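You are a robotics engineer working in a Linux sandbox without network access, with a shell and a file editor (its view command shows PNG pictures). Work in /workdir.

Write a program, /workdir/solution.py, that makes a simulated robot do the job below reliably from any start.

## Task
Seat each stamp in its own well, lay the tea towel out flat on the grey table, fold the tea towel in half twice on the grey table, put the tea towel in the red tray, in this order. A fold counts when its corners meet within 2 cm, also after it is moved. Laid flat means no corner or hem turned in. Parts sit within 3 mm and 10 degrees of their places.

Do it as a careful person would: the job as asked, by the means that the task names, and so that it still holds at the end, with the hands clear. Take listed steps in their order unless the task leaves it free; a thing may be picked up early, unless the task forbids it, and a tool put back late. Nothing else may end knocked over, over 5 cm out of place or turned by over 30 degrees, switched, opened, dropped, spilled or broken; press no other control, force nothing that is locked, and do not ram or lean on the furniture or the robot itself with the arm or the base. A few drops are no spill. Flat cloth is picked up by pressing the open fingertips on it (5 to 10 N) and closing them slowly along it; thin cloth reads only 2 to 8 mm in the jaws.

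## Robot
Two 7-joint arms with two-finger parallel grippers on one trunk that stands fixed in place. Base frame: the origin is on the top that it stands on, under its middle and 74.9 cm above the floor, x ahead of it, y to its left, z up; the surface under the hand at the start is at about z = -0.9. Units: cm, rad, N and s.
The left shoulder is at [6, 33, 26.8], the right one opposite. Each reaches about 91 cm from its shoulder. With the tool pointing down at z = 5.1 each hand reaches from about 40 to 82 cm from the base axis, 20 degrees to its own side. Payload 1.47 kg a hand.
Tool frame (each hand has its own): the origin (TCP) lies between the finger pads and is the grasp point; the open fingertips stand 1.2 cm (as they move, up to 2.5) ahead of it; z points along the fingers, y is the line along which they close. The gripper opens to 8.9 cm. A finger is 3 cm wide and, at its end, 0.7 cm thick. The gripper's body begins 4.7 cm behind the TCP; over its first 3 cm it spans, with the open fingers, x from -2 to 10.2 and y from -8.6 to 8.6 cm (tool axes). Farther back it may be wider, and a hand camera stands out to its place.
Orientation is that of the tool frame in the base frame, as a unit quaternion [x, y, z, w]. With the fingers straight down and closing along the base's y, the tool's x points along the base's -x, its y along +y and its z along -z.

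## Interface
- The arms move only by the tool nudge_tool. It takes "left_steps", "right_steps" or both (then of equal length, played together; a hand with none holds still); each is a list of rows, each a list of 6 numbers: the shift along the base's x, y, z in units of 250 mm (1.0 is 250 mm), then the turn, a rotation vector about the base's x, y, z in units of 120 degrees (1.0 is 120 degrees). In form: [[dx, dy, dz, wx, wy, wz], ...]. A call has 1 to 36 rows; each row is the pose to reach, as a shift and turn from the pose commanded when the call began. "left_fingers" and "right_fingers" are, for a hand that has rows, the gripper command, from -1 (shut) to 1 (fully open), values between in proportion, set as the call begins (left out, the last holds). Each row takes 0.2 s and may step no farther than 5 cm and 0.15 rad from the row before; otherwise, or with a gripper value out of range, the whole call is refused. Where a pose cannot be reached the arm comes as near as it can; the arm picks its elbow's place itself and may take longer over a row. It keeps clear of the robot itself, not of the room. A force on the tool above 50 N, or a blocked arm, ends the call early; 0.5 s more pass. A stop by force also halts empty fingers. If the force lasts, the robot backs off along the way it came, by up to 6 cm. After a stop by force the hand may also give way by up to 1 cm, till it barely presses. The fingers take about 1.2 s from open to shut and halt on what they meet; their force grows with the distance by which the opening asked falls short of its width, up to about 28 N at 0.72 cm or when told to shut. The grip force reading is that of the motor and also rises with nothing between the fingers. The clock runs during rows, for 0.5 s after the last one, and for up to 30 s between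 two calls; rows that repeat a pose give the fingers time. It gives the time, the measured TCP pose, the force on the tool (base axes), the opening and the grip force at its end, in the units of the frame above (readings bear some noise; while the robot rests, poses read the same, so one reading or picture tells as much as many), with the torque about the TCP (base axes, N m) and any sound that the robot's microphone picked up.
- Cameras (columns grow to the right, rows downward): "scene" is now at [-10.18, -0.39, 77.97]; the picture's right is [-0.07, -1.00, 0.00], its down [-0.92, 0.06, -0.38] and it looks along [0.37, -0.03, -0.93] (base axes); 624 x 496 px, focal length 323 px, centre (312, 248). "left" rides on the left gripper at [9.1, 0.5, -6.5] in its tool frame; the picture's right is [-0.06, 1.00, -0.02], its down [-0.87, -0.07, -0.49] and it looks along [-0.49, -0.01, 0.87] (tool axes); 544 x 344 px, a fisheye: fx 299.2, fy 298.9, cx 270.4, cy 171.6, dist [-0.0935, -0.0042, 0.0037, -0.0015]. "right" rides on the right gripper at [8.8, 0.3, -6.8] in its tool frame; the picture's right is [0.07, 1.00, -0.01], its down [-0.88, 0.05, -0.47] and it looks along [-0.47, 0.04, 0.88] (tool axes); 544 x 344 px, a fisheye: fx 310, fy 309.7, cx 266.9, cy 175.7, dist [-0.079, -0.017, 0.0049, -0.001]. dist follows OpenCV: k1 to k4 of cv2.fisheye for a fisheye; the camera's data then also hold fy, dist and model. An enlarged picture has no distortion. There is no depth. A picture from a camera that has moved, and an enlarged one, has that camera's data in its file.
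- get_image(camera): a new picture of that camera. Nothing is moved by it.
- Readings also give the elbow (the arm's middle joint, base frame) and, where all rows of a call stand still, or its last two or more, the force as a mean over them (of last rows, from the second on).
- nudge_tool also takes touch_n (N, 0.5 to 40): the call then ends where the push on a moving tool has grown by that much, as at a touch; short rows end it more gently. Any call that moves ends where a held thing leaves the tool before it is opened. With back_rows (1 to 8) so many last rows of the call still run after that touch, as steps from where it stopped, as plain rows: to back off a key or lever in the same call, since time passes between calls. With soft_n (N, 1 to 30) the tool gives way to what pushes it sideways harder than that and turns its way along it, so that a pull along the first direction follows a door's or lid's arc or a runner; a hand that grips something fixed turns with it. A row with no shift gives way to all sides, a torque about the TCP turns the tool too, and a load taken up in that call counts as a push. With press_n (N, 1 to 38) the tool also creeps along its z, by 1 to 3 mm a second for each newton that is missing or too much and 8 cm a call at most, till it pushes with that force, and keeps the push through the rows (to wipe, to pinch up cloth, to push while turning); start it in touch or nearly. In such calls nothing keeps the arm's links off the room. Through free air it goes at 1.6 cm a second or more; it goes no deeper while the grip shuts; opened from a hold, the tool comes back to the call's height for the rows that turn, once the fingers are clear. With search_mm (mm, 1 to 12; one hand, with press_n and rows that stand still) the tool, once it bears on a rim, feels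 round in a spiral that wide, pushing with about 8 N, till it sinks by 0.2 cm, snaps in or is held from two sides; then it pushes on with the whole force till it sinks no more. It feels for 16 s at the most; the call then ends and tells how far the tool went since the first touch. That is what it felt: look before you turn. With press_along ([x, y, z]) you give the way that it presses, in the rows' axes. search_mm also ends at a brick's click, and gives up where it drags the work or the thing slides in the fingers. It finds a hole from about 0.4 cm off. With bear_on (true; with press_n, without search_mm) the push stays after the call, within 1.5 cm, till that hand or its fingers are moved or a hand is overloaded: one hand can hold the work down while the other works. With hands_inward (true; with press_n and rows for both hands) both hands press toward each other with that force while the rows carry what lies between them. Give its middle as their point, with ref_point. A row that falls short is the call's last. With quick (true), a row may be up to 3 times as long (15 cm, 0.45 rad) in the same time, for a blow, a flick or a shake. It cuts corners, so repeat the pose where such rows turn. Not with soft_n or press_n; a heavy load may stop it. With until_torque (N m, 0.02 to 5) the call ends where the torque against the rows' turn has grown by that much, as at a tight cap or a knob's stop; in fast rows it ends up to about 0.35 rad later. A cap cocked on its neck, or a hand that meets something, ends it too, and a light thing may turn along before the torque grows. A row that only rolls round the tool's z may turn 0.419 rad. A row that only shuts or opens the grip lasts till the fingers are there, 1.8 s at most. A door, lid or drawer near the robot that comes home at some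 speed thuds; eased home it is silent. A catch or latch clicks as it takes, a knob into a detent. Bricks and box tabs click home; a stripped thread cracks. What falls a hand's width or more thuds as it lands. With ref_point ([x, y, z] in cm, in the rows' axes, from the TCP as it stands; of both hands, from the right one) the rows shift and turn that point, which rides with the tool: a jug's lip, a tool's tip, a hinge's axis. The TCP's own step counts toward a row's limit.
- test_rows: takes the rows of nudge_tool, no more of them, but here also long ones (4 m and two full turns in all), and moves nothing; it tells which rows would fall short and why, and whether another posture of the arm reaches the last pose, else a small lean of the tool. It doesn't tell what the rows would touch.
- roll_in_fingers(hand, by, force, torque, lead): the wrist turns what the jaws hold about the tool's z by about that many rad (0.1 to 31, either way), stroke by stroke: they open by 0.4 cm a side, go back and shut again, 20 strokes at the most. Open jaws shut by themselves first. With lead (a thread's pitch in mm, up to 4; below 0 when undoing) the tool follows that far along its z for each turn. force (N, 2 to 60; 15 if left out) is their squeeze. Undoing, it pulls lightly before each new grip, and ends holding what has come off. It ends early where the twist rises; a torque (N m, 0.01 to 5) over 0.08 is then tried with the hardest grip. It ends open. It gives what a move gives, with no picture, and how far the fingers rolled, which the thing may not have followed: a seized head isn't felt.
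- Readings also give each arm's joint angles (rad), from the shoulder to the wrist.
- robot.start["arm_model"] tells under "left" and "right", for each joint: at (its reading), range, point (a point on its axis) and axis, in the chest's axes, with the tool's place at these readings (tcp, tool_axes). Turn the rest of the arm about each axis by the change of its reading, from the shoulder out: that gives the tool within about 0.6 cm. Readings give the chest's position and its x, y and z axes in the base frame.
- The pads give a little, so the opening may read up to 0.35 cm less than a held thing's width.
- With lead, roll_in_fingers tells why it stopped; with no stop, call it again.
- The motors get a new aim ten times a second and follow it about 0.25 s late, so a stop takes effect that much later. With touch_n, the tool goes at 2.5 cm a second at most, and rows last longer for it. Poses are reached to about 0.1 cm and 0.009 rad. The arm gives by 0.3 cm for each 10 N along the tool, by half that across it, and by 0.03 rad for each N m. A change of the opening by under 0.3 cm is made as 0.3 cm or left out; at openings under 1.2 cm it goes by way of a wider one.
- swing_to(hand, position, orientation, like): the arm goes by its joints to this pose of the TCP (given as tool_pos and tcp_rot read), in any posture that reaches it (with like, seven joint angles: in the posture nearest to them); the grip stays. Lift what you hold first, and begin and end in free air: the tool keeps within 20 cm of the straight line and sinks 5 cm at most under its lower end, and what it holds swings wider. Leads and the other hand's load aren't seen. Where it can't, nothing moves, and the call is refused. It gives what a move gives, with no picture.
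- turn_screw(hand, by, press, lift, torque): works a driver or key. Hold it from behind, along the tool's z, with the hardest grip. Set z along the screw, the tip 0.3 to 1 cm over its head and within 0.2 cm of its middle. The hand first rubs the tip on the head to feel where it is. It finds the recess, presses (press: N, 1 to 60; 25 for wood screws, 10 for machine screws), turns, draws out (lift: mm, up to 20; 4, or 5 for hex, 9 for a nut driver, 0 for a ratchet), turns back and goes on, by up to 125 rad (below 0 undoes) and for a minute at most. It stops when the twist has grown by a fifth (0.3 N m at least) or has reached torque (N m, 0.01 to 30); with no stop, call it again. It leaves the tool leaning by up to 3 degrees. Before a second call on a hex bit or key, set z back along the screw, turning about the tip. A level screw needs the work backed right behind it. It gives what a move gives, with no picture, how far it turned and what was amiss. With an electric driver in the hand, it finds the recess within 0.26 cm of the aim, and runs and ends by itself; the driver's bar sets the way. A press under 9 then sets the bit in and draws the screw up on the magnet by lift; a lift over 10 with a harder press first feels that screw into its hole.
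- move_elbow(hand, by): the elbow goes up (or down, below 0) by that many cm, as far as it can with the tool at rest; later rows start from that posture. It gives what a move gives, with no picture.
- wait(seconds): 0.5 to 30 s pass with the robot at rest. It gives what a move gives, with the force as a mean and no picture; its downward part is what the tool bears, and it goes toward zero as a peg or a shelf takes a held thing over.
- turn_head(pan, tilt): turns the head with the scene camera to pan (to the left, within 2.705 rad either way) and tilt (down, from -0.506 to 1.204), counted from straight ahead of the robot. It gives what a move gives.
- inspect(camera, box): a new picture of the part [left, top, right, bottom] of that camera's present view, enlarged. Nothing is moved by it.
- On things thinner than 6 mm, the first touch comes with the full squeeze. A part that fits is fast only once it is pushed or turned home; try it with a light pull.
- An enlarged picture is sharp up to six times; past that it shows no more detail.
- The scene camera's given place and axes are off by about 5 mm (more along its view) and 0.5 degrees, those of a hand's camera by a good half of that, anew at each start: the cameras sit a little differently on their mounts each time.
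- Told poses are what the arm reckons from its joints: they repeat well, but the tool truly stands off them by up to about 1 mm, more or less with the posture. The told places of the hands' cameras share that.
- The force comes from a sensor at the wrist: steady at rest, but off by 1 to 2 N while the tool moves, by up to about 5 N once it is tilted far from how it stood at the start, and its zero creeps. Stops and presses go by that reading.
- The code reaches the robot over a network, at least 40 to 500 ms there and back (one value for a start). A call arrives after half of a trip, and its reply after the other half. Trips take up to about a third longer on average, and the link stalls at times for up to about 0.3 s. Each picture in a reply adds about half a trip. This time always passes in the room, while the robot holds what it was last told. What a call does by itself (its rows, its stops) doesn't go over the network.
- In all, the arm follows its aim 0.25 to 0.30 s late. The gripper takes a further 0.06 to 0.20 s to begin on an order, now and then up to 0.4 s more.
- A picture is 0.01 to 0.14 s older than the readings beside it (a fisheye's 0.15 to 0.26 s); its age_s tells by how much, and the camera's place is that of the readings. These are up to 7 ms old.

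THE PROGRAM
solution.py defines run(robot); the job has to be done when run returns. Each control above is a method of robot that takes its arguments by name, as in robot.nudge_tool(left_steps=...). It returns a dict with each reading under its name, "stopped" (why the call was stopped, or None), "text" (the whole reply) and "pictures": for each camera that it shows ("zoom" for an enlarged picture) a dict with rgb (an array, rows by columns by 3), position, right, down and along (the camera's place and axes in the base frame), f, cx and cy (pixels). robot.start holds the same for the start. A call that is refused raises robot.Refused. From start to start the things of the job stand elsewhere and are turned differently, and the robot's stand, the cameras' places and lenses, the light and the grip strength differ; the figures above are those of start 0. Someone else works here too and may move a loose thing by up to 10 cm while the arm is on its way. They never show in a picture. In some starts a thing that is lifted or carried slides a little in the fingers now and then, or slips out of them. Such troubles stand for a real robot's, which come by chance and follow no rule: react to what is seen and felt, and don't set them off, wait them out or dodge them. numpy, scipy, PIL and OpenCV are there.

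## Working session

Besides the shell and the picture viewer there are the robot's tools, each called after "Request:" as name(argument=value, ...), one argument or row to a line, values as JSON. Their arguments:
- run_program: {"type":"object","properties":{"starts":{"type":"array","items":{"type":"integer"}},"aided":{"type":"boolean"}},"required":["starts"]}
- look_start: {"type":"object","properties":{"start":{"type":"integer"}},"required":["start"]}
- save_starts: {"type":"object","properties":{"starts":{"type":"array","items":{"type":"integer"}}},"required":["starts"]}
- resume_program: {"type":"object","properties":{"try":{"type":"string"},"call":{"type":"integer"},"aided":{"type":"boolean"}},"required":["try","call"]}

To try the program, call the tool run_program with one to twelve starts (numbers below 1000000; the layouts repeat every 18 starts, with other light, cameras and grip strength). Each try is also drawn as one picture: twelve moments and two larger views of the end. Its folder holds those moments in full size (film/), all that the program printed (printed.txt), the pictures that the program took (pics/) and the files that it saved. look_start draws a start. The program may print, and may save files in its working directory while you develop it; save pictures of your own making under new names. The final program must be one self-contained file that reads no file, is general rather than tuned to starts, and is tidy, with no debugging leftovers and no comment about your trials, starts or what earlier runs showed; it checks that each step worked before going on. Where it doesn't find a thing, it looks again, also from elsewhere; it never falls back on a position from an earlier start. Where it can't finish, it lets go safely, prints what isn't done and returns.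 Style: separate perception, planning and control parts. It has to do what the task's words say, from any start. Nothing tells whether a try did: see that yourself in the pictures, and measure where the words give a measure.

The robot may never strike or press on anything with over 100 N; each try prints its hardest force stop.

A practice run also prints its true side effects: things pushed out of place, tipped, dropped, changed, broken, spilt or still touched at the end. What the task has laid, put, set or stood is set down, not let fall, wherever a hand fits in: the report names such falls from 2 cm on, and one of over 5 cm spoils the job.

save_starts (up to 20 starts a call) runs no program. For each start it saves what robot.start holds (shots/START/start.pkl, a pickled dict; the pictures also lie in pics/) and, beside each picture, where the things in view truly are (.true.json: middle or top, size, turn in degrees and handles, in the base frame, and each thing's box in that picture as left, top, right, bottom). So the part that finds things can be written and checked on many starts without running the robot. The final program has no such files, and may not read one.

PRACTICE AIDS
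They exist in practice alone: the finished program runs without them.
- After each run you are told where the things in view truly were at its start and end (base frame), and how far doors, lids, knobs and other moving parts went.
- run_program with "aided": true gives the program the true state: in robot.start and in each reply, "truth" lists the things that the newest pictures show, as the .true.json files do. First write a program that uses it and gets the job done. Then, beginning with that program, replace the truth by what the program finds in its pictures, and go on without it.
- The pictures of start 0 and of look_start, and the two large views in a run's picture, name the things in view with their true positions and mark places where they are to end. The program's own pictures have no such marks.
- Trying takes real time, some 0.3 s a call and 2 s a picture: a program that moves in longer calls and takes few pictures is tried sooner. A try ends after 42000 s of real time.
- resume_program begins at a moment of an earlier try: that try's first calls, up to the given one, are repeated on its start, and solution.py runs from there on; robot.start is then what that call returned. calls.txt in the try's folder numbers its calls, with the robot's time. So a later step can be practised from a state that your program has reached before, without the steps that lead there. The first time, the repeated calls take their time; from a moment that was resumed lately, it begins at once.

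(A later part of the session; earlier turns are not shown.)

Request:
run_program(
  starts=[144,145,146,147,148,149,150,151,152,153,154,155],
)

```text
start 144: the program ran to its end; ended at 880 s after 552 calls; force stops 0; side effects: none; picture: runs/071_start144/film.png
truly, at the start (base frame, cm): yellow star stamp middle [43.3, -37.0, 1.5], turned -107.0 degrees; green triangle stamp middle [55.4, -27.8, 0.9], turned 21.0 degrees; red round stamp middle [46.7, -48.6, 1.5], turned -44.0 degrees; blue square stamp middle [51.2, -38.5, 1.5], turned 173.0 degrees; teal hexagon stamp middle [43.4, -27.2, 1.2], turned -131.0 degrees; pink heart stamp middle [43.1, -43.0, 1.5], turned -142.0 degrees; tea towel middle [33.8, -5.0, 1.4], its own corners [[20.1, -6.8, -0.8], [34.8, -9.8, -0.8], [43.3, 0.2, -0.8], [29.3, -6.7, 5.5]], 21% lying open; grey table top [21.6, -2.6, -0.9], turned -93.0 degrees; red tray top [43.3, 22.5, -0.5], turned -76.0 degrees; grey project board middle [39.6, -37.8, -0.4], turned 75.0 degrees; wooden stamp holder middle [33.4, -36.2, 0.4], turned 75.0 degrees; red tray middle [43.3, 22.5, 0.6], turned 104.0 degrees
truly, at the end (base frame, cm): yellow star stamp middle [29.8, -40.4, 2.0], turned -140.0 degrees; green triangle stamp middle [30.3, -35.3, 2.0], turned 76.0 degrees; red round stamp middle [31.9, -30.6, 2.0], turned -44.0 degrees; blue square stamp middle [34.4, -41.5, 2.0], turned 167.0 degrees; teal hexagon stamp middle [35.5, -36.6, 2.0], turned -104.0 degrees; pink heart stamp middle [36.8, -31.7, 2.0], turned 78.0 degrees; tea towel middle [45.7, 22.8, -0.2], its own corners [[57.3, 17.9, 0.2], [57.7, 18.3, -0.4], [57.3, 17.8, -0.3], [57.2, 18.3, -0.1]], 25% lying open; grey table top [21.6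, -2.6, -0.9], turned -93.0 degrees; red tray top [43.5, 22.5, -0.5], turned -76.0 degrees; red tray middle [43.5, 22.5, 0.6], turned 104.0 degrees; grey project board middle [39.5, -37.4, -0.4], turned 76.0 degrees; wooden stamp holder middle [33.2, -36.1, 0.4], turned 76.0 degrees
All steps are done.

start 145: the program ran to its end; ended at 991 s after 549 calls; force stops 0; side effects: none; picture: runs/071_start145/film.png
truly, at the start (base frame, cm): yellow star stamp middle [42.1, -38.3, 2.0], turned 102.0 degrees; green triangle stamp middle [56.6, -28.7, 1.4], turned -71.0 degrees; red round stamp middle [44.3, -45.3, 2.0], turned 54.0 degrees; blue square stamp middle [47.6, -29.3, 2.0], turned 0.0 degrees; teal hexagon stamp middle [41.4, -30.6, 2.0], turned 18.0 degrees; pink heart stamp middle [54.4, -41.9, 2.0], turned 113.0 degrees; tea towel middle [36.3, 5.9, 1.3], its own corners [[22.9, 2.3, -0.5], [39.0, 1.6, -0.5], [46.1, 12.9, -0.5], [31.4, 5.8, 3.9]], 23% lying open; grey table top [19.7, -2.9, -0.6], turned -90.0 degrees; red tray top [38.5, 32.2, -0.2], turned -90.0 degrees; wooden stamp holder middle [32.7, -39.7, 1.1], turned 102.0 degrees; grey project board middle [39.2, -38.3, -0.1], turned 102.0 degrees
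truly, at the end (base frame, cm): yellow star stamp middle [30.9, -46.1, 3.0], turned 100.0 degrees; green triangle stamp middle [30.3, -39.9, 3.0], turned -20.0 degrees; red round stamp middle [29.1, -34.8, 3.0], turned 54.0 degrees; blue square stamp middle [36.8, -45.1, 3.0], turned 10.0 degrees; teal hexagon stamp middle [35.7, -39.4, 3.0], turned 40.0 degrees; pink heart stamp middle [34.8, -33.8, 3.0], turned 100.0 degrees; tea towel middle [40.3, 32.6, 0.1], its own corners [[49.5, 25.3, 0.6], [50.6, 24.7, -0.1], [50.4, 25.1, 0.0], [49.7, 24.8, 0.1]], 25% lying open; grey table top [19.7, -2.9, -0.6], turned -90.0 degrees; red tray top [38.5, 32.5, -0.2], turned -90.0 degrees; red tray middle [38.5, 32.5, 0.8], turned 90.0 degrees; grey project board middle [39.2, -38.3, -0.1], turned 102.0 degrees; wooden stamp holder middle [32.9, -39.9, 1.1], turned 100.0 degrees
All steps are done.

start 146: the program ran to its end; ended at 867 s after 560 calls; force stops 0; side effects: none; picture: runs/071_start146/film.png
truly, at the start (base frame, cm): yellow star stamp middle [49.7, -34.0, 2.2], turned 21.0 degrees; green triangle stamp middle [58.6, -19.7, 1.9], turned 123.0 degrees; red round stamp middle [49.4, -40.4, 2.2], turned -21.0 degrees; blue square stamp middle [57.6, -31.6, 2.2], turned -57.0 degrees; teal hexagon stamp middle [51.3, -19.8, 1.9], turned -162.0 degrees; pink heart stamp middle [59.4, -39.6, 2.2], turned 71.0 degrees; tea towel middle [39.2, 2.0, 1.4], its own corners [[27.4, -6.5, -0.3], [43.1, -2.3, -0.3], [45.6, 11.1, -0.3], [32.5, 9.3, -0.1]], 27% lying open; grey table top [21.4, 0.0, -0.4], turned -84.0 degrees; red tray top [35.9, 33.0, 0.0], turned -75.0 degrees; wooden stamp holder middle [37.9, -35.3, 0.9], turned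 105.0 degrees; grey project board middle [44.7, -33.5, 0.1], turned 105.0 degrees
truly, at the end (base frame, cm): yellow star stamp middle [36.3, -41.1, 2.8], turned 33.0 degrees; green triangle stamp middle [34.4, -36.1, 2.8], turned 104.0 degrees; red round stamp middle [33.4, -30.7, 2.8], turned -22.0 degrees; blue square stamp middle [41.6, -39.8, 2.8], turned -75.0 degrees; teal hexagon stamp middle [40.2, -34.6, 2.8], turned 165.0 degrees; pink heart stamp middle [38.8, -29.3, 2.8], turned 102.0 degrees; tea towel middle [37.8, 33.2, 0.5], its own corners [[49.3, 28.7, 1.1], [50.0, 28.6, 0.2], [49.6, 28.8, 0.3], [49.3, 28.8, 0.5]], 26% lying open; grey table top [21.4, 0.0, -0.4], turned -84.0 degrees; red tray top [36.0, 32.9, 0.0], turned -75.0 degrees; grey project board middle [44.4, -33.5, 0.1], turned 105.0 degrees; wooden stamp holder middle [37.6, -35.3, 0.9], turned 105.0 degrees; red tray middle [36.0, 32.9, 1.0], turned 105.0 degrees
All steps are done.

start 147: the program ran to its end; ended at 888 s after 560 calls; force stops 0; side effects: none; picture: runs/071_start147/film.png
truly, at the start (base frame, cm): yellow star stamp middle [42.0, -31.4, 2.3], turned 24.0 degrees; green triangle stamp middle [45.5, -36.9, 2.3], turned -91.0 degrees; red round stamp middle [42.4, -50.4, 2.0], turned -88.0 degrees; blue square stamp middle [41.7, -42.7, 2.3], turned 169.0 degrees; teal hexagon stamp middle [51.8, -30.4, 2.3], turned -17.0 degrees; pink heart stamp middle [49.0, -47.4, 2.3], turned 177.0 degrees; tea towel middle [38.0, -3.7, 1.7], its own corners [[25.7, -9.8, -0.1], [41.3, -8.3, -0.1], [44.9, 5.1, -0.1], [31.4, 1.8, 0.3]], 26% lying open; grey table top [17.4, -5.0, -0.2], turned -89.0 degrees; red tray top [36.5, 29.9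, 0.2], turned -86.0 degrees; wooden stamp holder middle [31.7, -38.5, 1.3], turned 89.0 degrees; grey project board middle [38.0, -38.6, 0.3], turned 89.0 degrees
truly, at the end (base frame, cm): yellow star stamp middle [28.8, -43.7, 3.0], turned 16.0 degrees; green triangle stamp middle [29.3, -38.0, 3.0], turned -31.0 degrees; red round stamp middle [29.0, -33.0, 3.0], turned -85.0 degrees; blue square stamp middle [34.3, -44.0, 3.2], turned 178.0 degrees; teal hexagon stamp middle [34.4, -38.5, 3.2], turned -31.0 degrees; pink heart stamp middle [34.6, -33.1, 3.2], turned 89.0 degrees; tea towel middle [37.8, 29.8, 0.5], its own corners [[48.3, 22.7, 0.9], [48.1, 22.6, 0.3], [48.3, 22.4, 0.5], [48.3, 23.2, 0.6]], 26% lying open; grey table top [17.4, -5.0, -0.2], turned -89.0 degrees; red tray top [36.4, 29.9, 0.2], turned -87.0 degrees; red tray middle [36.4, 29.9, 1.3], turned 93.0 degrees; grey project board middle [38.1, -38.6, 0.3], turned 89.0 degrees; wooden stamp holder middle [31.8, -38.5, 1.3], turned 89.0 degrees; dauber middle [42.8, 68.6, 2.5], turned -89.0 degrees
All steps are done.

start 148: the program ran to its end; ended at 1000 s after 593 calls; force stops 0; side effects: none; picture: runs/071_start148/film.png
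truly, at the start (base frame, cm): yellow star stamp middle [41.8, -48.9, 1.9], turned 172.0 degrees; green triangle stamp middle [41.2, -27.4, 2.3], turned 42.0 degrees; red round stamp middle [43.4, -41.4, 2.3], turned -165.0 degrees; blue square stamp middle [54.6, -38.5, 2.3], turned -65.0 degrees; teal hexagon stamp middle [54.2, -28.6, 2.3], turned -143.0 degrees; pink heart stamp middle [55.1, -47.7, 1.7], turned -115.0 degrees; tea towel middle [38.8, -6.3, 1.9], its own corners [[24.3, -9.8, 0.0], [41.5, -11.2, 0.0], [48.3, 0.5, 0.0], [35.0, -0.5, 0.1]], 23% lying open; grey table top [22.4, -1.8, -0.1], turned -94.0 degrees; red tray top [41.0, 23.9, 0.3], turned -87.0 degrees; grey project board middle [40.0, -36.9, 0.4], turned 94.0 degrees; wooden stamp holder middle [32.8, -37.4, 1.2], turned 94.0 degrees; red tray middle [41.0, 23.9, 1.4], turned 93.0 degrees
truly, at the end (base frame, cm): yellow star stamp middle [30.0, -42.8, 2.9], turned 166.0 degrees; green triangle stamp middle [29.2, -37.6, 2.9], turned 94.0 degrees; red round stamp middle [29.2, -32.6, 2.9], turned -160.0 degrees; blue square stamp middle [35.1, -42.4, 2.9], turned -86.0 degrees; teal hexagon stamp middle [34.7, -37.3, 2.9], turned -146.0 degrees; pink heart stamp middle [34.4, -32.3, 2.9], turned 94.0 degrees; tea towel middle [43.6, 24.1, 0.8], its own corners [[54.2, 16.6, 1.1], [53.8, 16.7, 0.4], [53.7, 16.8, 0.6], [54.1, 17.2, 0.8]], 25% lying open; grey table top [22.4, -1.8, -0.1], turned -94.0 degrees; red tray top [41.2, 23.8, 0.3], turned -88.0 degrees; red tray middle [41.2, 23.8, 1.4], turned 92.0 degrees; grey project board middle [40.0, -36.9, 0.4], turned 94.0 degrees; wooden stamp holder middle [32.2, -37.5, 1.2], turned 94.0 degrees
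All steps are done.

start 149: the program ran to its end; ended at 941 s after 537 calls; force stops 0; side effects: none; picture: runs/071_start149/film.png
truly, at the start (base frame, cm): yellow star stamp middle [42.9, -33.9, 1.7], turned 98.0 degrees; green triangle stamp middle [46.4, -44.1, 1.7], turned -27.0 degrees; red round stamp middle [44.5, -38.9, 1.7], turned 155.0 degrees; blue square stamp middle [51.3, -44.1, 1.7], turned 30.0 degrees; teal hexagon stamp middle [52.2, -35.2, 1.7], turned 96.0 degrees; pink heart stamp middle [54.3, -46.7, 1.7], turned -57.0 degrees; tea towel middle [31.9, -6.5, 0.9], its own corners [[17.9, -12.1, -0.9], [33.5, -11.4, -0.8], [42.2, 0.8, -0.9], [24.5, -0.9, -0.7]], 26% lying open; grey table top [18.4, -6.3, -0.9], turned -90.0 degrees; red tray top [38.6, 23.5, -0.5], turned -103.0 degrees; wooden stamp holder middle [31.3, -43.0, 0.8], turned 105.0 degrees; grey project board middle [38.4, -41.1, -0.4], turned 105.0 degrees; red tray middle [38.6, 23.5, 0.6], turned 77.0 degrees
truly, at the end (base frame, cm): yellow star stamp middle [29.8, -49.0, 2.7], turned 109.0 degrees; green triangle stamp middle [28.1, -43.0, 2.7], turned -8.0 degrees; red round stamp middle [26.0, -38.2, 2.7], turned 153.0 degrees; blue square stamp middle [35.3, -47.1, 2.7], turned 19.0 degrees; teal hexagon stamp middle [33.3, -41.7, 2.7], turned 110.0 degrees; pink heart stamp middle [31.5, -36.2, 2.7], turned 110.0 degrees; tea towel middle [41.8, 23.3, 0.1], its own corners [[50.2, 14.4, 1.1], [49.2, 13.4, -0.2], [49.9, 13.3, 0.0], [50.3, 14.8, 0.2]], 26% lying open; grey table top [18.4, -6.3, -0.9], turned -90.0 degrees; red tray top [38.8, 23.6, -0.5], turned -103.0 degrees; red tray middle [38.8, 23.6, 0.6], turned 77.0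 degrees; grey project board middle [38.5, -41.1, -0.4], turned 105.0 degrees; wooden stamp holder middle [30.7, -42.6, 0.8], turned 109.0 degrees; dauber middle [44.9, 66.9, 1.7], turned -90.0 degrees
All steps are done.

start 150: the program ran to its end; ended at 962 s after 583 calls; force stops 0; side effects: none; picture: runs/071_start150/film.png
truly, at the start (base frame, cm): yellow star stamp middle [47.5, -40.0, 1.9], turned -80.0 degrees; green triangle stamp middle [55.0, -26.3, 1.3], turned 37.0 degrees; red round stamp middle [44.9, -45.6, 1.9], turned 6.0 degrees; blue square stamp middle [44.5, -35.4, 1.9], turned -171.0 degrees; teal hexagon stamp middle [42.0, -25.0, 1.3], turned -167.0 degrees; pink heart stamp middle [54.6, -47.6, 1.3], turned -46.0 degrees; tea towel middle [36.6, 2.1, 1.5], its own corners [[22.9, -2.1, -0.5], [39.3, -3.5, -0.5], [46.2, 9.2, -0.5], [30.8, 5.6, -0.5]], 24% lying open; grey table top [21.7, -0.2, -0.6], turned -93.0 degrees; red tray top [41.6, 27.7, -0.2], turned -78.0 degrees; wooden stamp holder middle [33.4, -35.4, 1.1], turned 80.0 degrees; grey project board middle [39.9, -36.3, 0.0], turned 80.0 degrees; red tray middle [41.6, 27.7, 0.9], turned 102.0 degrees
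truly, at the end (base frame, cm): yellow star stamp middle [30.2, -40.0, 2.9], turned -65.0 degrees; green triangle stamp middle [30.5, -34.8, 2.8], turned 80.0 degrees; red round stamp middle [31.9, -29.8, 2.6], turned 7.0 degrees; blue square stamp middle [35.0, -41.0, 3.1], turned 169.0 degrees; teal hexagon stamp middle [36.0, -35.8, 3.0], turned -161.0 degrees; pink heart stamp middle [37.1, -30.7, 2.8], turned 80.0 degrees; tea towel middle [44.3, 28.0, 0.2], its own corners [[55.7, 22.8, 0.5], [55.9, 22.7, -0.1], [55.9, 22.9, 0.1], [55.7, 22.9, 0.3]], 26% lying open; grey table top [21.7, -0.2, -0.6], turned -93.0 degrees; red tray top [41.6, 27.8, -0.2], turned -79.0 degrees; red tray middle [41.6, 27.8, 0.9], turned 101.0 degrees; grey project board middle [40.0, -36.3, 0.0], turned 80.0 degrees; wooden stamp holder middle [33.6, -35.4, 1.1], turned 79.0 degrees
All steps are done.

start 151: the program ran to its end; ended at 1070 s after 537 calls; force stops 0; side effects: none; picture: runs/071_start151/film.png
truly, at the start (base frame, cm): yellow star stamp middle [44.3, -30.9, 1.7], turned -177.0 degrees; green triangle stamp middle [55.9, -26.2, 1.0], turned 146.0 degrees; red round stamp middle [43.6, -37.9, 1.7], turned -130.0 degrees; blue square stamp middle [54.2, -35.8, 1.7], turned 77.0 degrees; teal hexagon stamp middle [44.0, -42.8, 1.7], turned 8.0 degrees; pink heart stamp middle [51.0, -41.9, 1.7], turned 76.0 degrees; tea towel middle [31.4, -1.1, 1.5], its own corners [[18.7, -6.5, -0.7], [34.2, -5.1, -0.7], [39.2, 7.2, -0.7], [26.7, 3.7, -0.7]], 20% lying open; grey table top [20.1, -3.5, -0.8], turned -87.0 degrees; red tray top [39.9, 23.5, -0.4], turned -104.0 degrees; wooden stamp holder middle [33.4, -39.0, 0.5], turned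 98.0 degrees; grey project board middle [40.4, -38.0, -0.2], turned 98.0 degrees; red tray middle [39.9, 23.5, 0.6], turned 76.0 degrees
truly, at the end (base frame, cm): yellow star stamp middle [31.5, -44.7, 2.2], turned 170.0 degrees; green triangle stamp middle [30.3, -39.5, 2.2], turned 98.0 degrees; red round stamp middle [30.1, -34.3, 2.2], turned -129.0 degrees; blue square stamp middle [36.6, -43.8, 2.2], turned 98.0 degrees; teal hexagon stamp middle [35.8, -38.6, 2.2], turned 38.0 degrees; pink heart stamp middle [35.1, -33.6, 2.2], turned 98.0 degrees; tea towel middle [41.5, 23.1, 0.0], its own corners [[49.8, 13.6, 0.6], [49.8, 13.4, -0.2], [49.7, 13.6, 0.0], [49.9, 13.9, 0.1]], 26% lying open; grey table top [20.1, -3.5, -0.8], turned -87.0 degrees; red tray top [39.8, 23.7, -0.4], turned -103.0 degrees; red tray middle [39.8, 23.7, 0.6], turned 77.0 degrees; grey project board middle [40.4, -38.1, -0.2], turned 98.0 degrees; wooden stamp holder middle [33.4, -39.0, 0.5], turned 98.0 degrees
All steps are done.

start 152: the program ran to its end; ended at 956 s after 532 calls; force stops 0; side effects: none; picture: runs/071_start152/film.png
truly, at the start (base frame, cm): yellow star stamp middle [42.7, -35.4, 2.4], turned 15.0 degrees; green triangle stamp middle [50.7, -36.9, 2.4], turned -59.0 degrees; red round stamp middle [40.7, -50.2, 2.4], turned 71.0 degrees; blue square stamp middle [52.8, -48.7, 2.4], turned -66.0 degrees; teal hexagon stamp middle [52.9, -41.2, 2.4], turned -31.0 degrees; pink heart stamp middle [42.9, -42.4, 2.4], turned 65.0 degrees; tea towel middle [35.5, -10.5, 1.9], its own corners [[22.3, -14.1, -0.1], [34.6, -16.2, 0.0], [44.3, -2.9, -0.1], [31.0, -3.8, 0.0]], 21% lying open; grey table top [21.2, -6.4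, -0.2], turned -93.0 degrees; red tray top [42.2, 23.5, 0.2], turned -103.0 degrees; grey project board middle [39.6, -41.9, 0.3], turned 87.0 degrees; wooden stamp holder middle [32.5, -41.5, 1.5], turned 87.0 degrees; red tray middle [42.2, 23.5, 1.2], turned 77.0 degrees
truly, at the end (base frame, cm): yellow star stamp middle [29.4, -46.8, 3.4], turned 15.0 degrees; green triangle stamp middle [30.1, -40.8, 3.4], turned -33.0 degrees; red round stamp middle [30.1, -35.7, 3.4], turned 68.0 degrees; blue square stamp middle [35.0, -47.3, 3.4], turned -94.0 degrees; teal hexagon stamp middle [35.4, -41.7, 3.4], turned -33.0 degrees; pink heart stamp middle [35.8, -36.0, 3.4], turned 88.0 degrees; tea towel middle [44.0, 23.1, 0.5], its own corners [[52.0, 13.3, 1.0], [51.7, 13.0, 0.3], [52.0, 13.0, 0.4], [52.4, 14.3, 0.8]], 26% lying open; grey table top [21.2, -6.4, -0.2], turned -93.0 degrees; red tray top [42.1, 23.5, 0.2], turned -102.0 degrees; red tray middle [42.1, 23.5, 1.2], turned 78.0 degrees; grey project board middle [39.7, -41.9, 0.3], turned 87.0 degrees; wooden stamp holder middle [32.6, -41.5, 1.5], turned 87.0 degrees; dauber middle [52.4, 64.9, 2.5], turned -93.0 degrees
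All steps are done.

start 153: the program ran to its end; ended at 1044 s after 546 calls; force stops 0; side effects: none; picture: runs/071_start153/film.png
truly, at the start (base frame, cm): yellow star stamp middle [48.2, -24.7, 2.1], turned 135.0 degrees; green triangle stamp middle [41.2, -26.3, 2.1], turned -85.0 degrees; red round stamp middle [41.3, -38.6, 2.1], turned -21.0 degrees; blue square stamp middle [48.0, -33.7, 2.1], turned 98.0 degrees; teal hexagon stamp middle [44.2, -20.2, 1.9], turned 154.0 degrees; pink heart stamp middle [51.8, -38.6, 2.1], turned 177.0 degrees; tea towel middle [40.8, 6.3, 1.6], its own corners [[27.7, 0.5, -0.3], [43.6, 2.3, -0.3], [49.1, 14.1, -0.3], [34.0, 6.7, 1.8]], 21% lying open; grey table top [19.3, 3.1, -0.4], turned -90.0 degrees; red tray top [42.4, 31.9, 0.0], turned -87.0 degrees; grey project board middle [38.2, -31.7, 0.2], turned 92.0 degrees; wooden stamp holder middle [31.3, -31.9, 1.0], turned 92.0 degrees; red tray middle [42.4, 31.9, 1.1], turned 93.0 degrees
truly, at the end (base frame, cm): yellow star stamp middle [28.9, -37.3, 2.7], turned 164.0 degrees; green triangle stamp middle [29.1, -31.6, 2.7], turned -28.0 degrees; red round stamp middle [28.6, -26.7, 2.7], turned -22.0 degrees; blue square stamp middle [34.3, -37.0, 2.7], turned 92.0 degrees; teal hexagon stamp middle [34.0, -31.8, 2.7], turned 152.0 degrees; pink heart stamp middle [33.9, -26.4, 2.7], turned 90.0 degrees; tea towel middle [44.1, 32.5, 0.3], its own corners [[54.4, 25.5, 0.6], [54.6, 25.1, 0.1], [54.3, 25.2, 0.3], [54.6, 25.7, 0.4]], 25% lying open; grey table top [19.3, 3.1, -0.4], turned -90.0 degrees; red tray top [42.5, 32.4, 0.0], turned -88.0 degrees; red tray middle [42.5, 32.4, 1.1], turned 92.0 degrees; grey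 project board middle [38.3, -31.7, 0.2], turned 92.0 degrees; wooden stamp holder middle [31.4, -31.8, 1.0], turned 92.0 degrees
All steps are done.

start 154: the program ran to its end; ended at 859 s after 546 calls; force stops 0; side effects: none; picture: runs/071_start154/film.png
truly, at the start (base frame, cm): yellow star stamp middle [60.6, -44.5, 1.6], turned 72.0 degrees; green triangle stamp middle [60.0, -30.2, 1.6], turned -23.0 degrees; red round stamp middle [51.4, -46.2, 1.6], turned -124.0 degrees; blue square stamp middle [57.8, -39.1, 1.6], turned -34.0 degrees; teal hexagon stamp middle [52.4, -29.2, 1.6], turned -177.0 degrees; pink heart stamp middle [49.3, -36.0, 1.6], turned 121.0 degrees; tea towel middle [38.3, -5.8, 1.1], its own corners [[25.5, -11.7, -0.7], [41.1, -10.2, -0.7], [46.4, 2.0, -0.7], [30.9, -7.3, 2.4]], 23% lying open; grey table top [23.0, -2.7, -0.8], turned -86.0 degrees; red tray top [43.1, 31.4, -0.4], turned -85.0 degrees; wooden stamp holder middle [38.4, -35.7, 0.4], turned 86.0 degrees; grey project board middle [45.7, -36.2, -0.3], turned 86.0 degrees
truly, at the end (base frame, cm): yellow star stamp middle [35.3, -40.2, 2.1], turned 84.0 degrees; green triangle stamp middle [36.3, -34.6, 2.1], turned -36.0 degrees; red round stamp middle [36.4, -30.0, 2.1], turned -123.0 degrees; blue square stamp middle [40.4, -40.7, 2.1], turned -5.0 degrees; teal hexagon stamp middle [41.0, -35.6, 2.1], turned -155.0 degrees; pink heart stamp middle [41.6, -30.5, 2.1], turned 84.0 degrees; tea towel middle [45.9, 31.6, 0.0], its own corners [[56.8, 24.9, 0.7], [56.6, 24.9, -0.3], [56.5, 24.9, -0.1], [56.7, 25.4, 0.2]], 26% lying open; grey table top [23.0, -2.7, -0.8], turned -86.0 degrees; red tray top [43.1, 31.3,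 -0.4], turned -86.0 degrees; red tray middle [43.1, 31.3, 0.8], turned 94.0 degrees; grey project board middle [45.7, -36.2, -0.3], turned 86.0 degrees; wooden stamp holder middle [38.4, -35.4, 0.4], turned 84.0 degrees
All steps are done.

start 155: the program ran to its end; ended at 967 s after 564 calls; force stops 0; side effects: none; picture: runs/071_start155/film.png
truly, at the start (base frame, cm): yellow star stamp middle [49.7, -28.1, 1.8], turned -87.0 degrees; green triangle stamp middle [57.1, -26.5, 1.2], turned -95.0 degrees; red round stamp middle [53.4, -33.3, 1.8], turned -140.0 degrees; blue square stamp middle [58.0, -39.8, 1.5], turned -6.0 degrees; teal hexagon stamp middle [45.0, -46.0, 1.8], turned -116.0 degrees; pink heart stamp middle [52.8, -46.5, 1.8], turned -138.0 degrees; tea towel middle [40.4, 1.9, 1.1], its own corners [[26.6, -3.9, -0.8], [42.4, -3.5, -0.8], [48.3, 9.5, -0.8], [38.3, 7.2, -0.8]], 24% lying open; grey table top [21.0, -2.4, -0.9], turned -89.0 degrees; red tray top [40.6, 27.5, -0.5], turned -88.0 degrees; wooden stamp holder middle [33.3, -38.5, 0.7], turned 97.0 degrees; grey project board middle [40.6, -37.6, -0.4], turned 97.0 degrees; red tray middle [40.6, 27.5, 0.6], turned 92.0 degrees
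truly, at the end (base frame, cm): yellow star stamp middle [31.3, -45.3, 2.7], turned -119.0 degrees; green triangle stamp middle [30.6, -40.0, 2.7], turned -141.0 degrees; red round stamp middle [29.6, -33.8, 2.7], turned -142.0 degrees; blue square stamp middle [36.8, -44.5, 2.5], turned 8.0 degrees; teal hexagon stamp middle [36.0, -38.8, 2.5], turned -142.0 degrees; pink heart stamp middle [35.2, -33.1, 2.5], turned 98.0 degrees; tea towel middle [42.2, 28.4, -0.1], its own corners [[51.7, 20.4, 0.5], [52.7, 20.0, -0.3], [52.4, 20.9, -0.2], [52.1, 21.7, 0.5]], 26% lying open; grey table top [21.0, -2.4, -0.9], turned -89.0 degrees; red tray top [40.7, 27.7, -0.5], turned -88.0 degrees; red tray middle [40.7, 27.7, 0.6], turned 92.0 degrees; grey project board middle [40.4, -38.3, -0.4], turned 98.0 degrees; wooden stamp holder middle [33.1, -39.2, 0.7], turned 98.0 degrees
All steps are done.
```

```bash
cd /workdir && md5sum solution.py && cat src/*.py | md5sum && wc -l solution.py && ls runs | grep '^071' && ls runs/071_start150 && cat runs/071_start150/printed.txt | tail -20 && sed -n 1,30p runs/071_start150/calls.txt
```

```text
24c5ff6c2f6b9559077a75ffc1c8fb4a  solution.py
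24c5ff6c2f6b9559077a75ffc1c8fb4a  -
2290 solution.py
071_start144
071_start145
071_start146
071_start147
071_start148
071_start149
071_start150
071_start151
071_start152
071_start153
071_start154
071_start155
calls.txt
film
film.png
pics
printed.txt
solution.py
All steps are done.
1 0.1 s get_image
2 0.3 s get_image
3 0.6 s get_image
4 4.3 s nudge_tool
5 7.8 s nudge_tool
6 9.1 s wait
7 9.3 s inspect
8 10.6 s wait
9 10.7 s inspect
10 12.0 s wait
11 12.2 s inspect
12 15.8 s nudge_tool
13 19.9 s nudge_tool
14 21.3 s nudge_tool
15 24.4 s nudge_tool
16 25.6 s wait
17 25.7 s inspect
18 30.2 s nudge_tool
19 31.3 s wait
20 31.5 s inspect
21 35.1 s nudge_tool
22 36.3 s wait
23 36.4 s inspect
24 38.0 s nudge_tool
25 39.2 s wait
26 39.3 s inspect
27 41.1 s nudge_tool
28 42.2 s wait
29 42.4 s inspect
30 44.2 s nudge_tool
```

View /workdir/runs/071_start150/film.png

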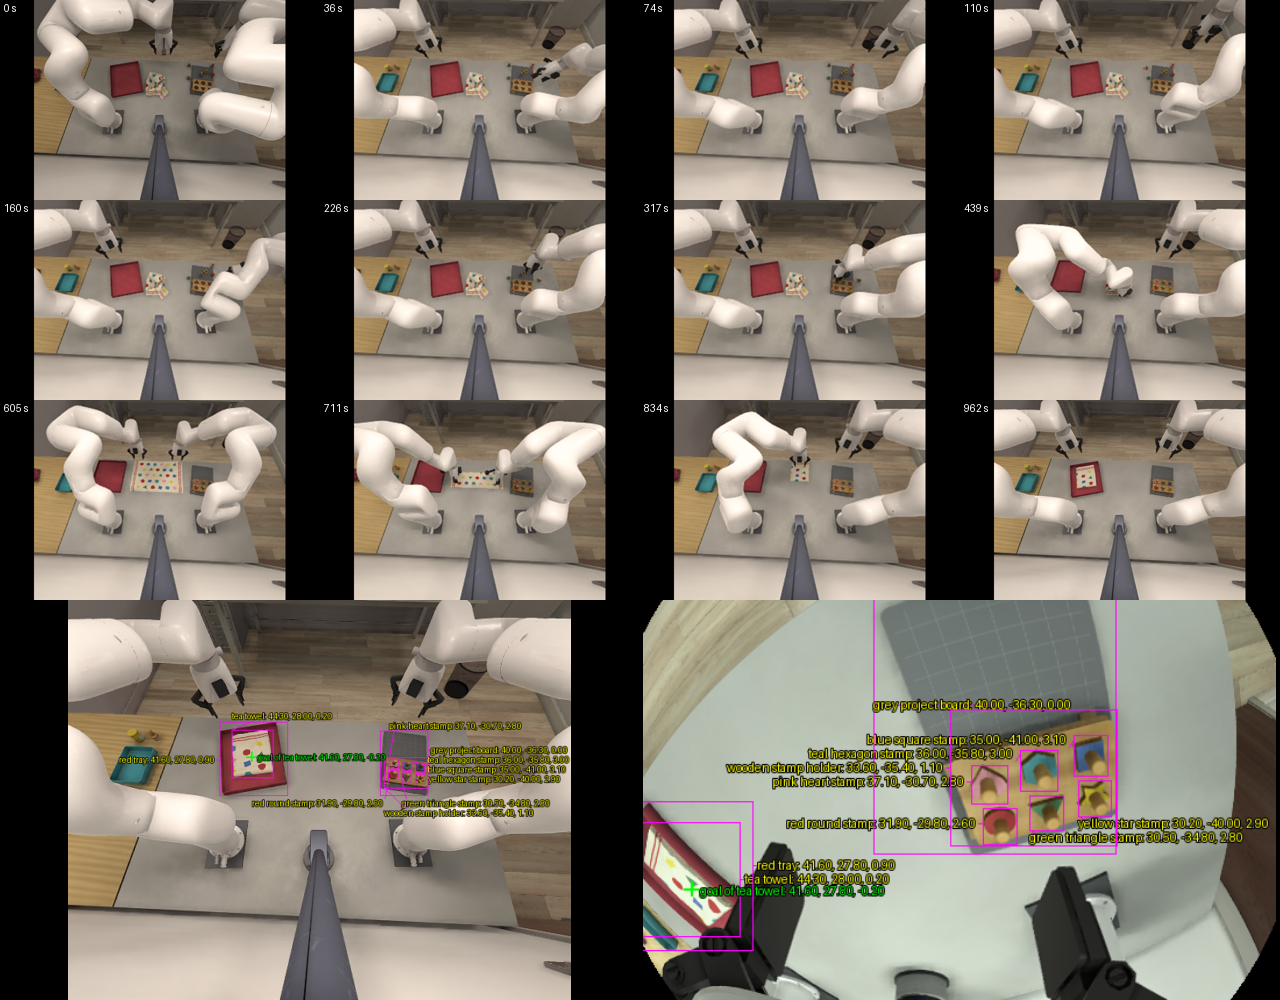

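View /workdir/runs/071_start155/film.png

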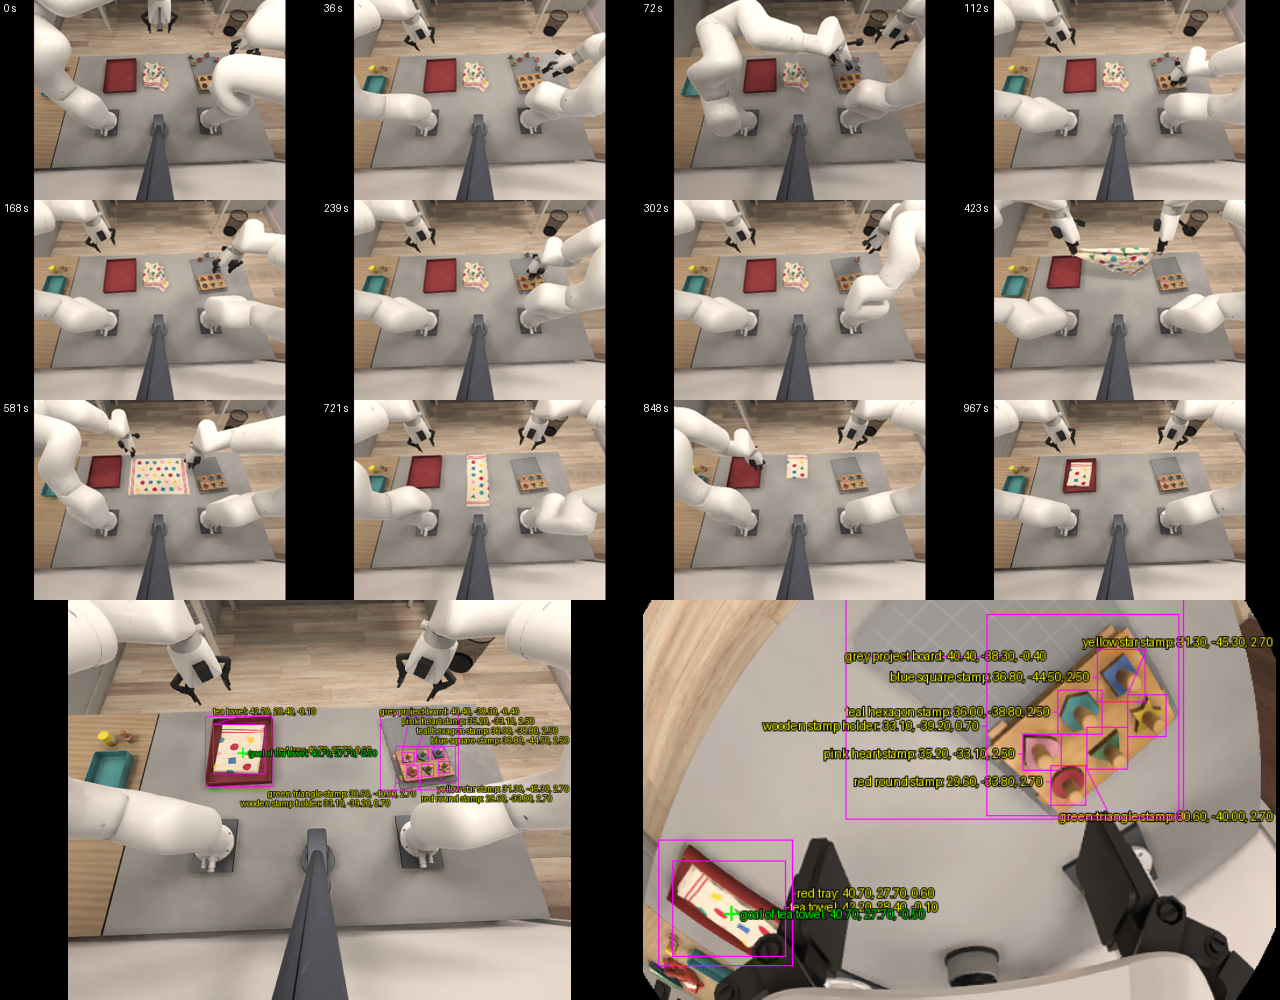

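```bash
cd /workdir && ls src dev && wc -l src/*.py && for s in $(seq 144 155); do echo $s $(wc -l < runs/071_start$s/calls.txt) $(ls runs/071_start$s/pics | grep -c png) $(tail -1 runs/071_start$s/calls.txt); done; ls runs/071_start150/film; ls runs/071_start150/pics | head -40
```

```text
dev:
b.sh
cloth.py
cn.py
core.py
dbg.py
dl.py
dm.py
ds.py
e1.py
e10.py
e11.py
e12.py
e13.py
e14.py
e15.py
e16.py
e17.py
e2.py
e20.py
e21.py
e22.py
e23.py
e24.py
e25.py
e26.py
e27.py
e28.py
e29.py
e3.py
e30.py
e31.py
e4.py
e5.py
e6.py
e7.py
e8.py
e8lib.py
e9.py
ed.py
ex.py
f2.py
fake.py
fd.py
fit.py
full.py
hl.py
i_towel_025.py.bak
ik.py
lib.py
lint.py
mk.py
modes.py
mont.py
mv.py
names.py
nomodes.py
ov.py
rel.py
rp.py
seed.py
sl.sh
st.py
state.py
t1.py
t10.py
t11.py
t12.py
t13.py
t14.py
t15.py
t16.py
t17.py
t18.py
t19.py
t2.py
t20.py
t21.py
t22.py
t23.py
t24.py
t25.py
t26.py
t27.py
t28.py
t3.py
t30.py
t31.py
t32.py
t33.py
t34.py
t35.py
t36.py
t37.py
t38.py
t39.py
t4.py
t40.py
t41.py
t42.py
t43.py
t44.py
t45.py
t46.py
t47.py
t48.py
t49.py
t5.py
t50.py
t51.py
t52.py
t53.py
t54.py
t55.py
t56.py
t57.py
t58.py
t59.py
t6.py
t60.py
t61.py
t62.py
t63.py
t64.py
t65.py
t66.py
t67.py
t68.py
t69.py
t7.py
t70.py
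t8.py
t9.py
tab.py
trace.py
vw.py

src:
a_base.py
b_see.py
c_stamps.py
d_towel.py
f_plan.py
g_plan.py
h_job.py
i_towel.py
z_run.py
   326 src/a_base.py
   264 src/b_see.py
   290 src/c_stamps.py
   227 src/d_towel.py
   100 src/f_plan.py
   150 src/g_plan.py
   312 src/h_job.py
   566 src/i_towel.py
    55 src/z_run.py
  2290 total
144 552 102 552 880.0 s nudge_tool
145 549 97 549 990.7 s nudge_tool
146 560 98 560 866.8 s nudge_tool
147 560 98 560 888.3 s nudge_tool
148 593 107 593 1000.1 s nudge_tool
149 537 97 537 941.2 s nudge_tool
150 583 110 583 961.5 s nudge_tool
151 537 97 537 1070.2 s nudge_tool
152 532 96 532 956.2 s nudge_tool
153 546 101 546 1043.9 s nudge_tool
154 546 98 546 858.7 s nudge_tool
155 564 97 564 966.8 s nudge_tool
00_0s.png
01_36s.png
02_74s.png
03_110s.png
04_160s.png
05_226s.png
06_317s.png
07_439s.png
08_605s.png
09_711s.png
10_834s.png
11_962s.png
000_left.json
000_left.png
000_right.json
000_right.png
000_scene.json
000_scene.png
001_scene.json
001_scene.png
002_left.json
002_left.png
003_right.json
003_right.png
008_zoom.json
008_zoom.png
010_zoom.json
010_zoom.png
012_zoom.json
012_zoom.png
020_zoom.json
020_zoom.png
024_zoom.json
024_zoom.png
028_zoom.json
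028_zoom.png
031_zoom.json
031_zoom.png
035_zoom.json
035_zoom.png
038_zoom.json
038_zoom.png
042_zoom.json
042_zoom.png
049_zoom.json
049_zoom.png
053_zoom.json
053_zoom.png
059_zoom.json
059_zoom.png
063_zoom.json
063_zoom.png
```

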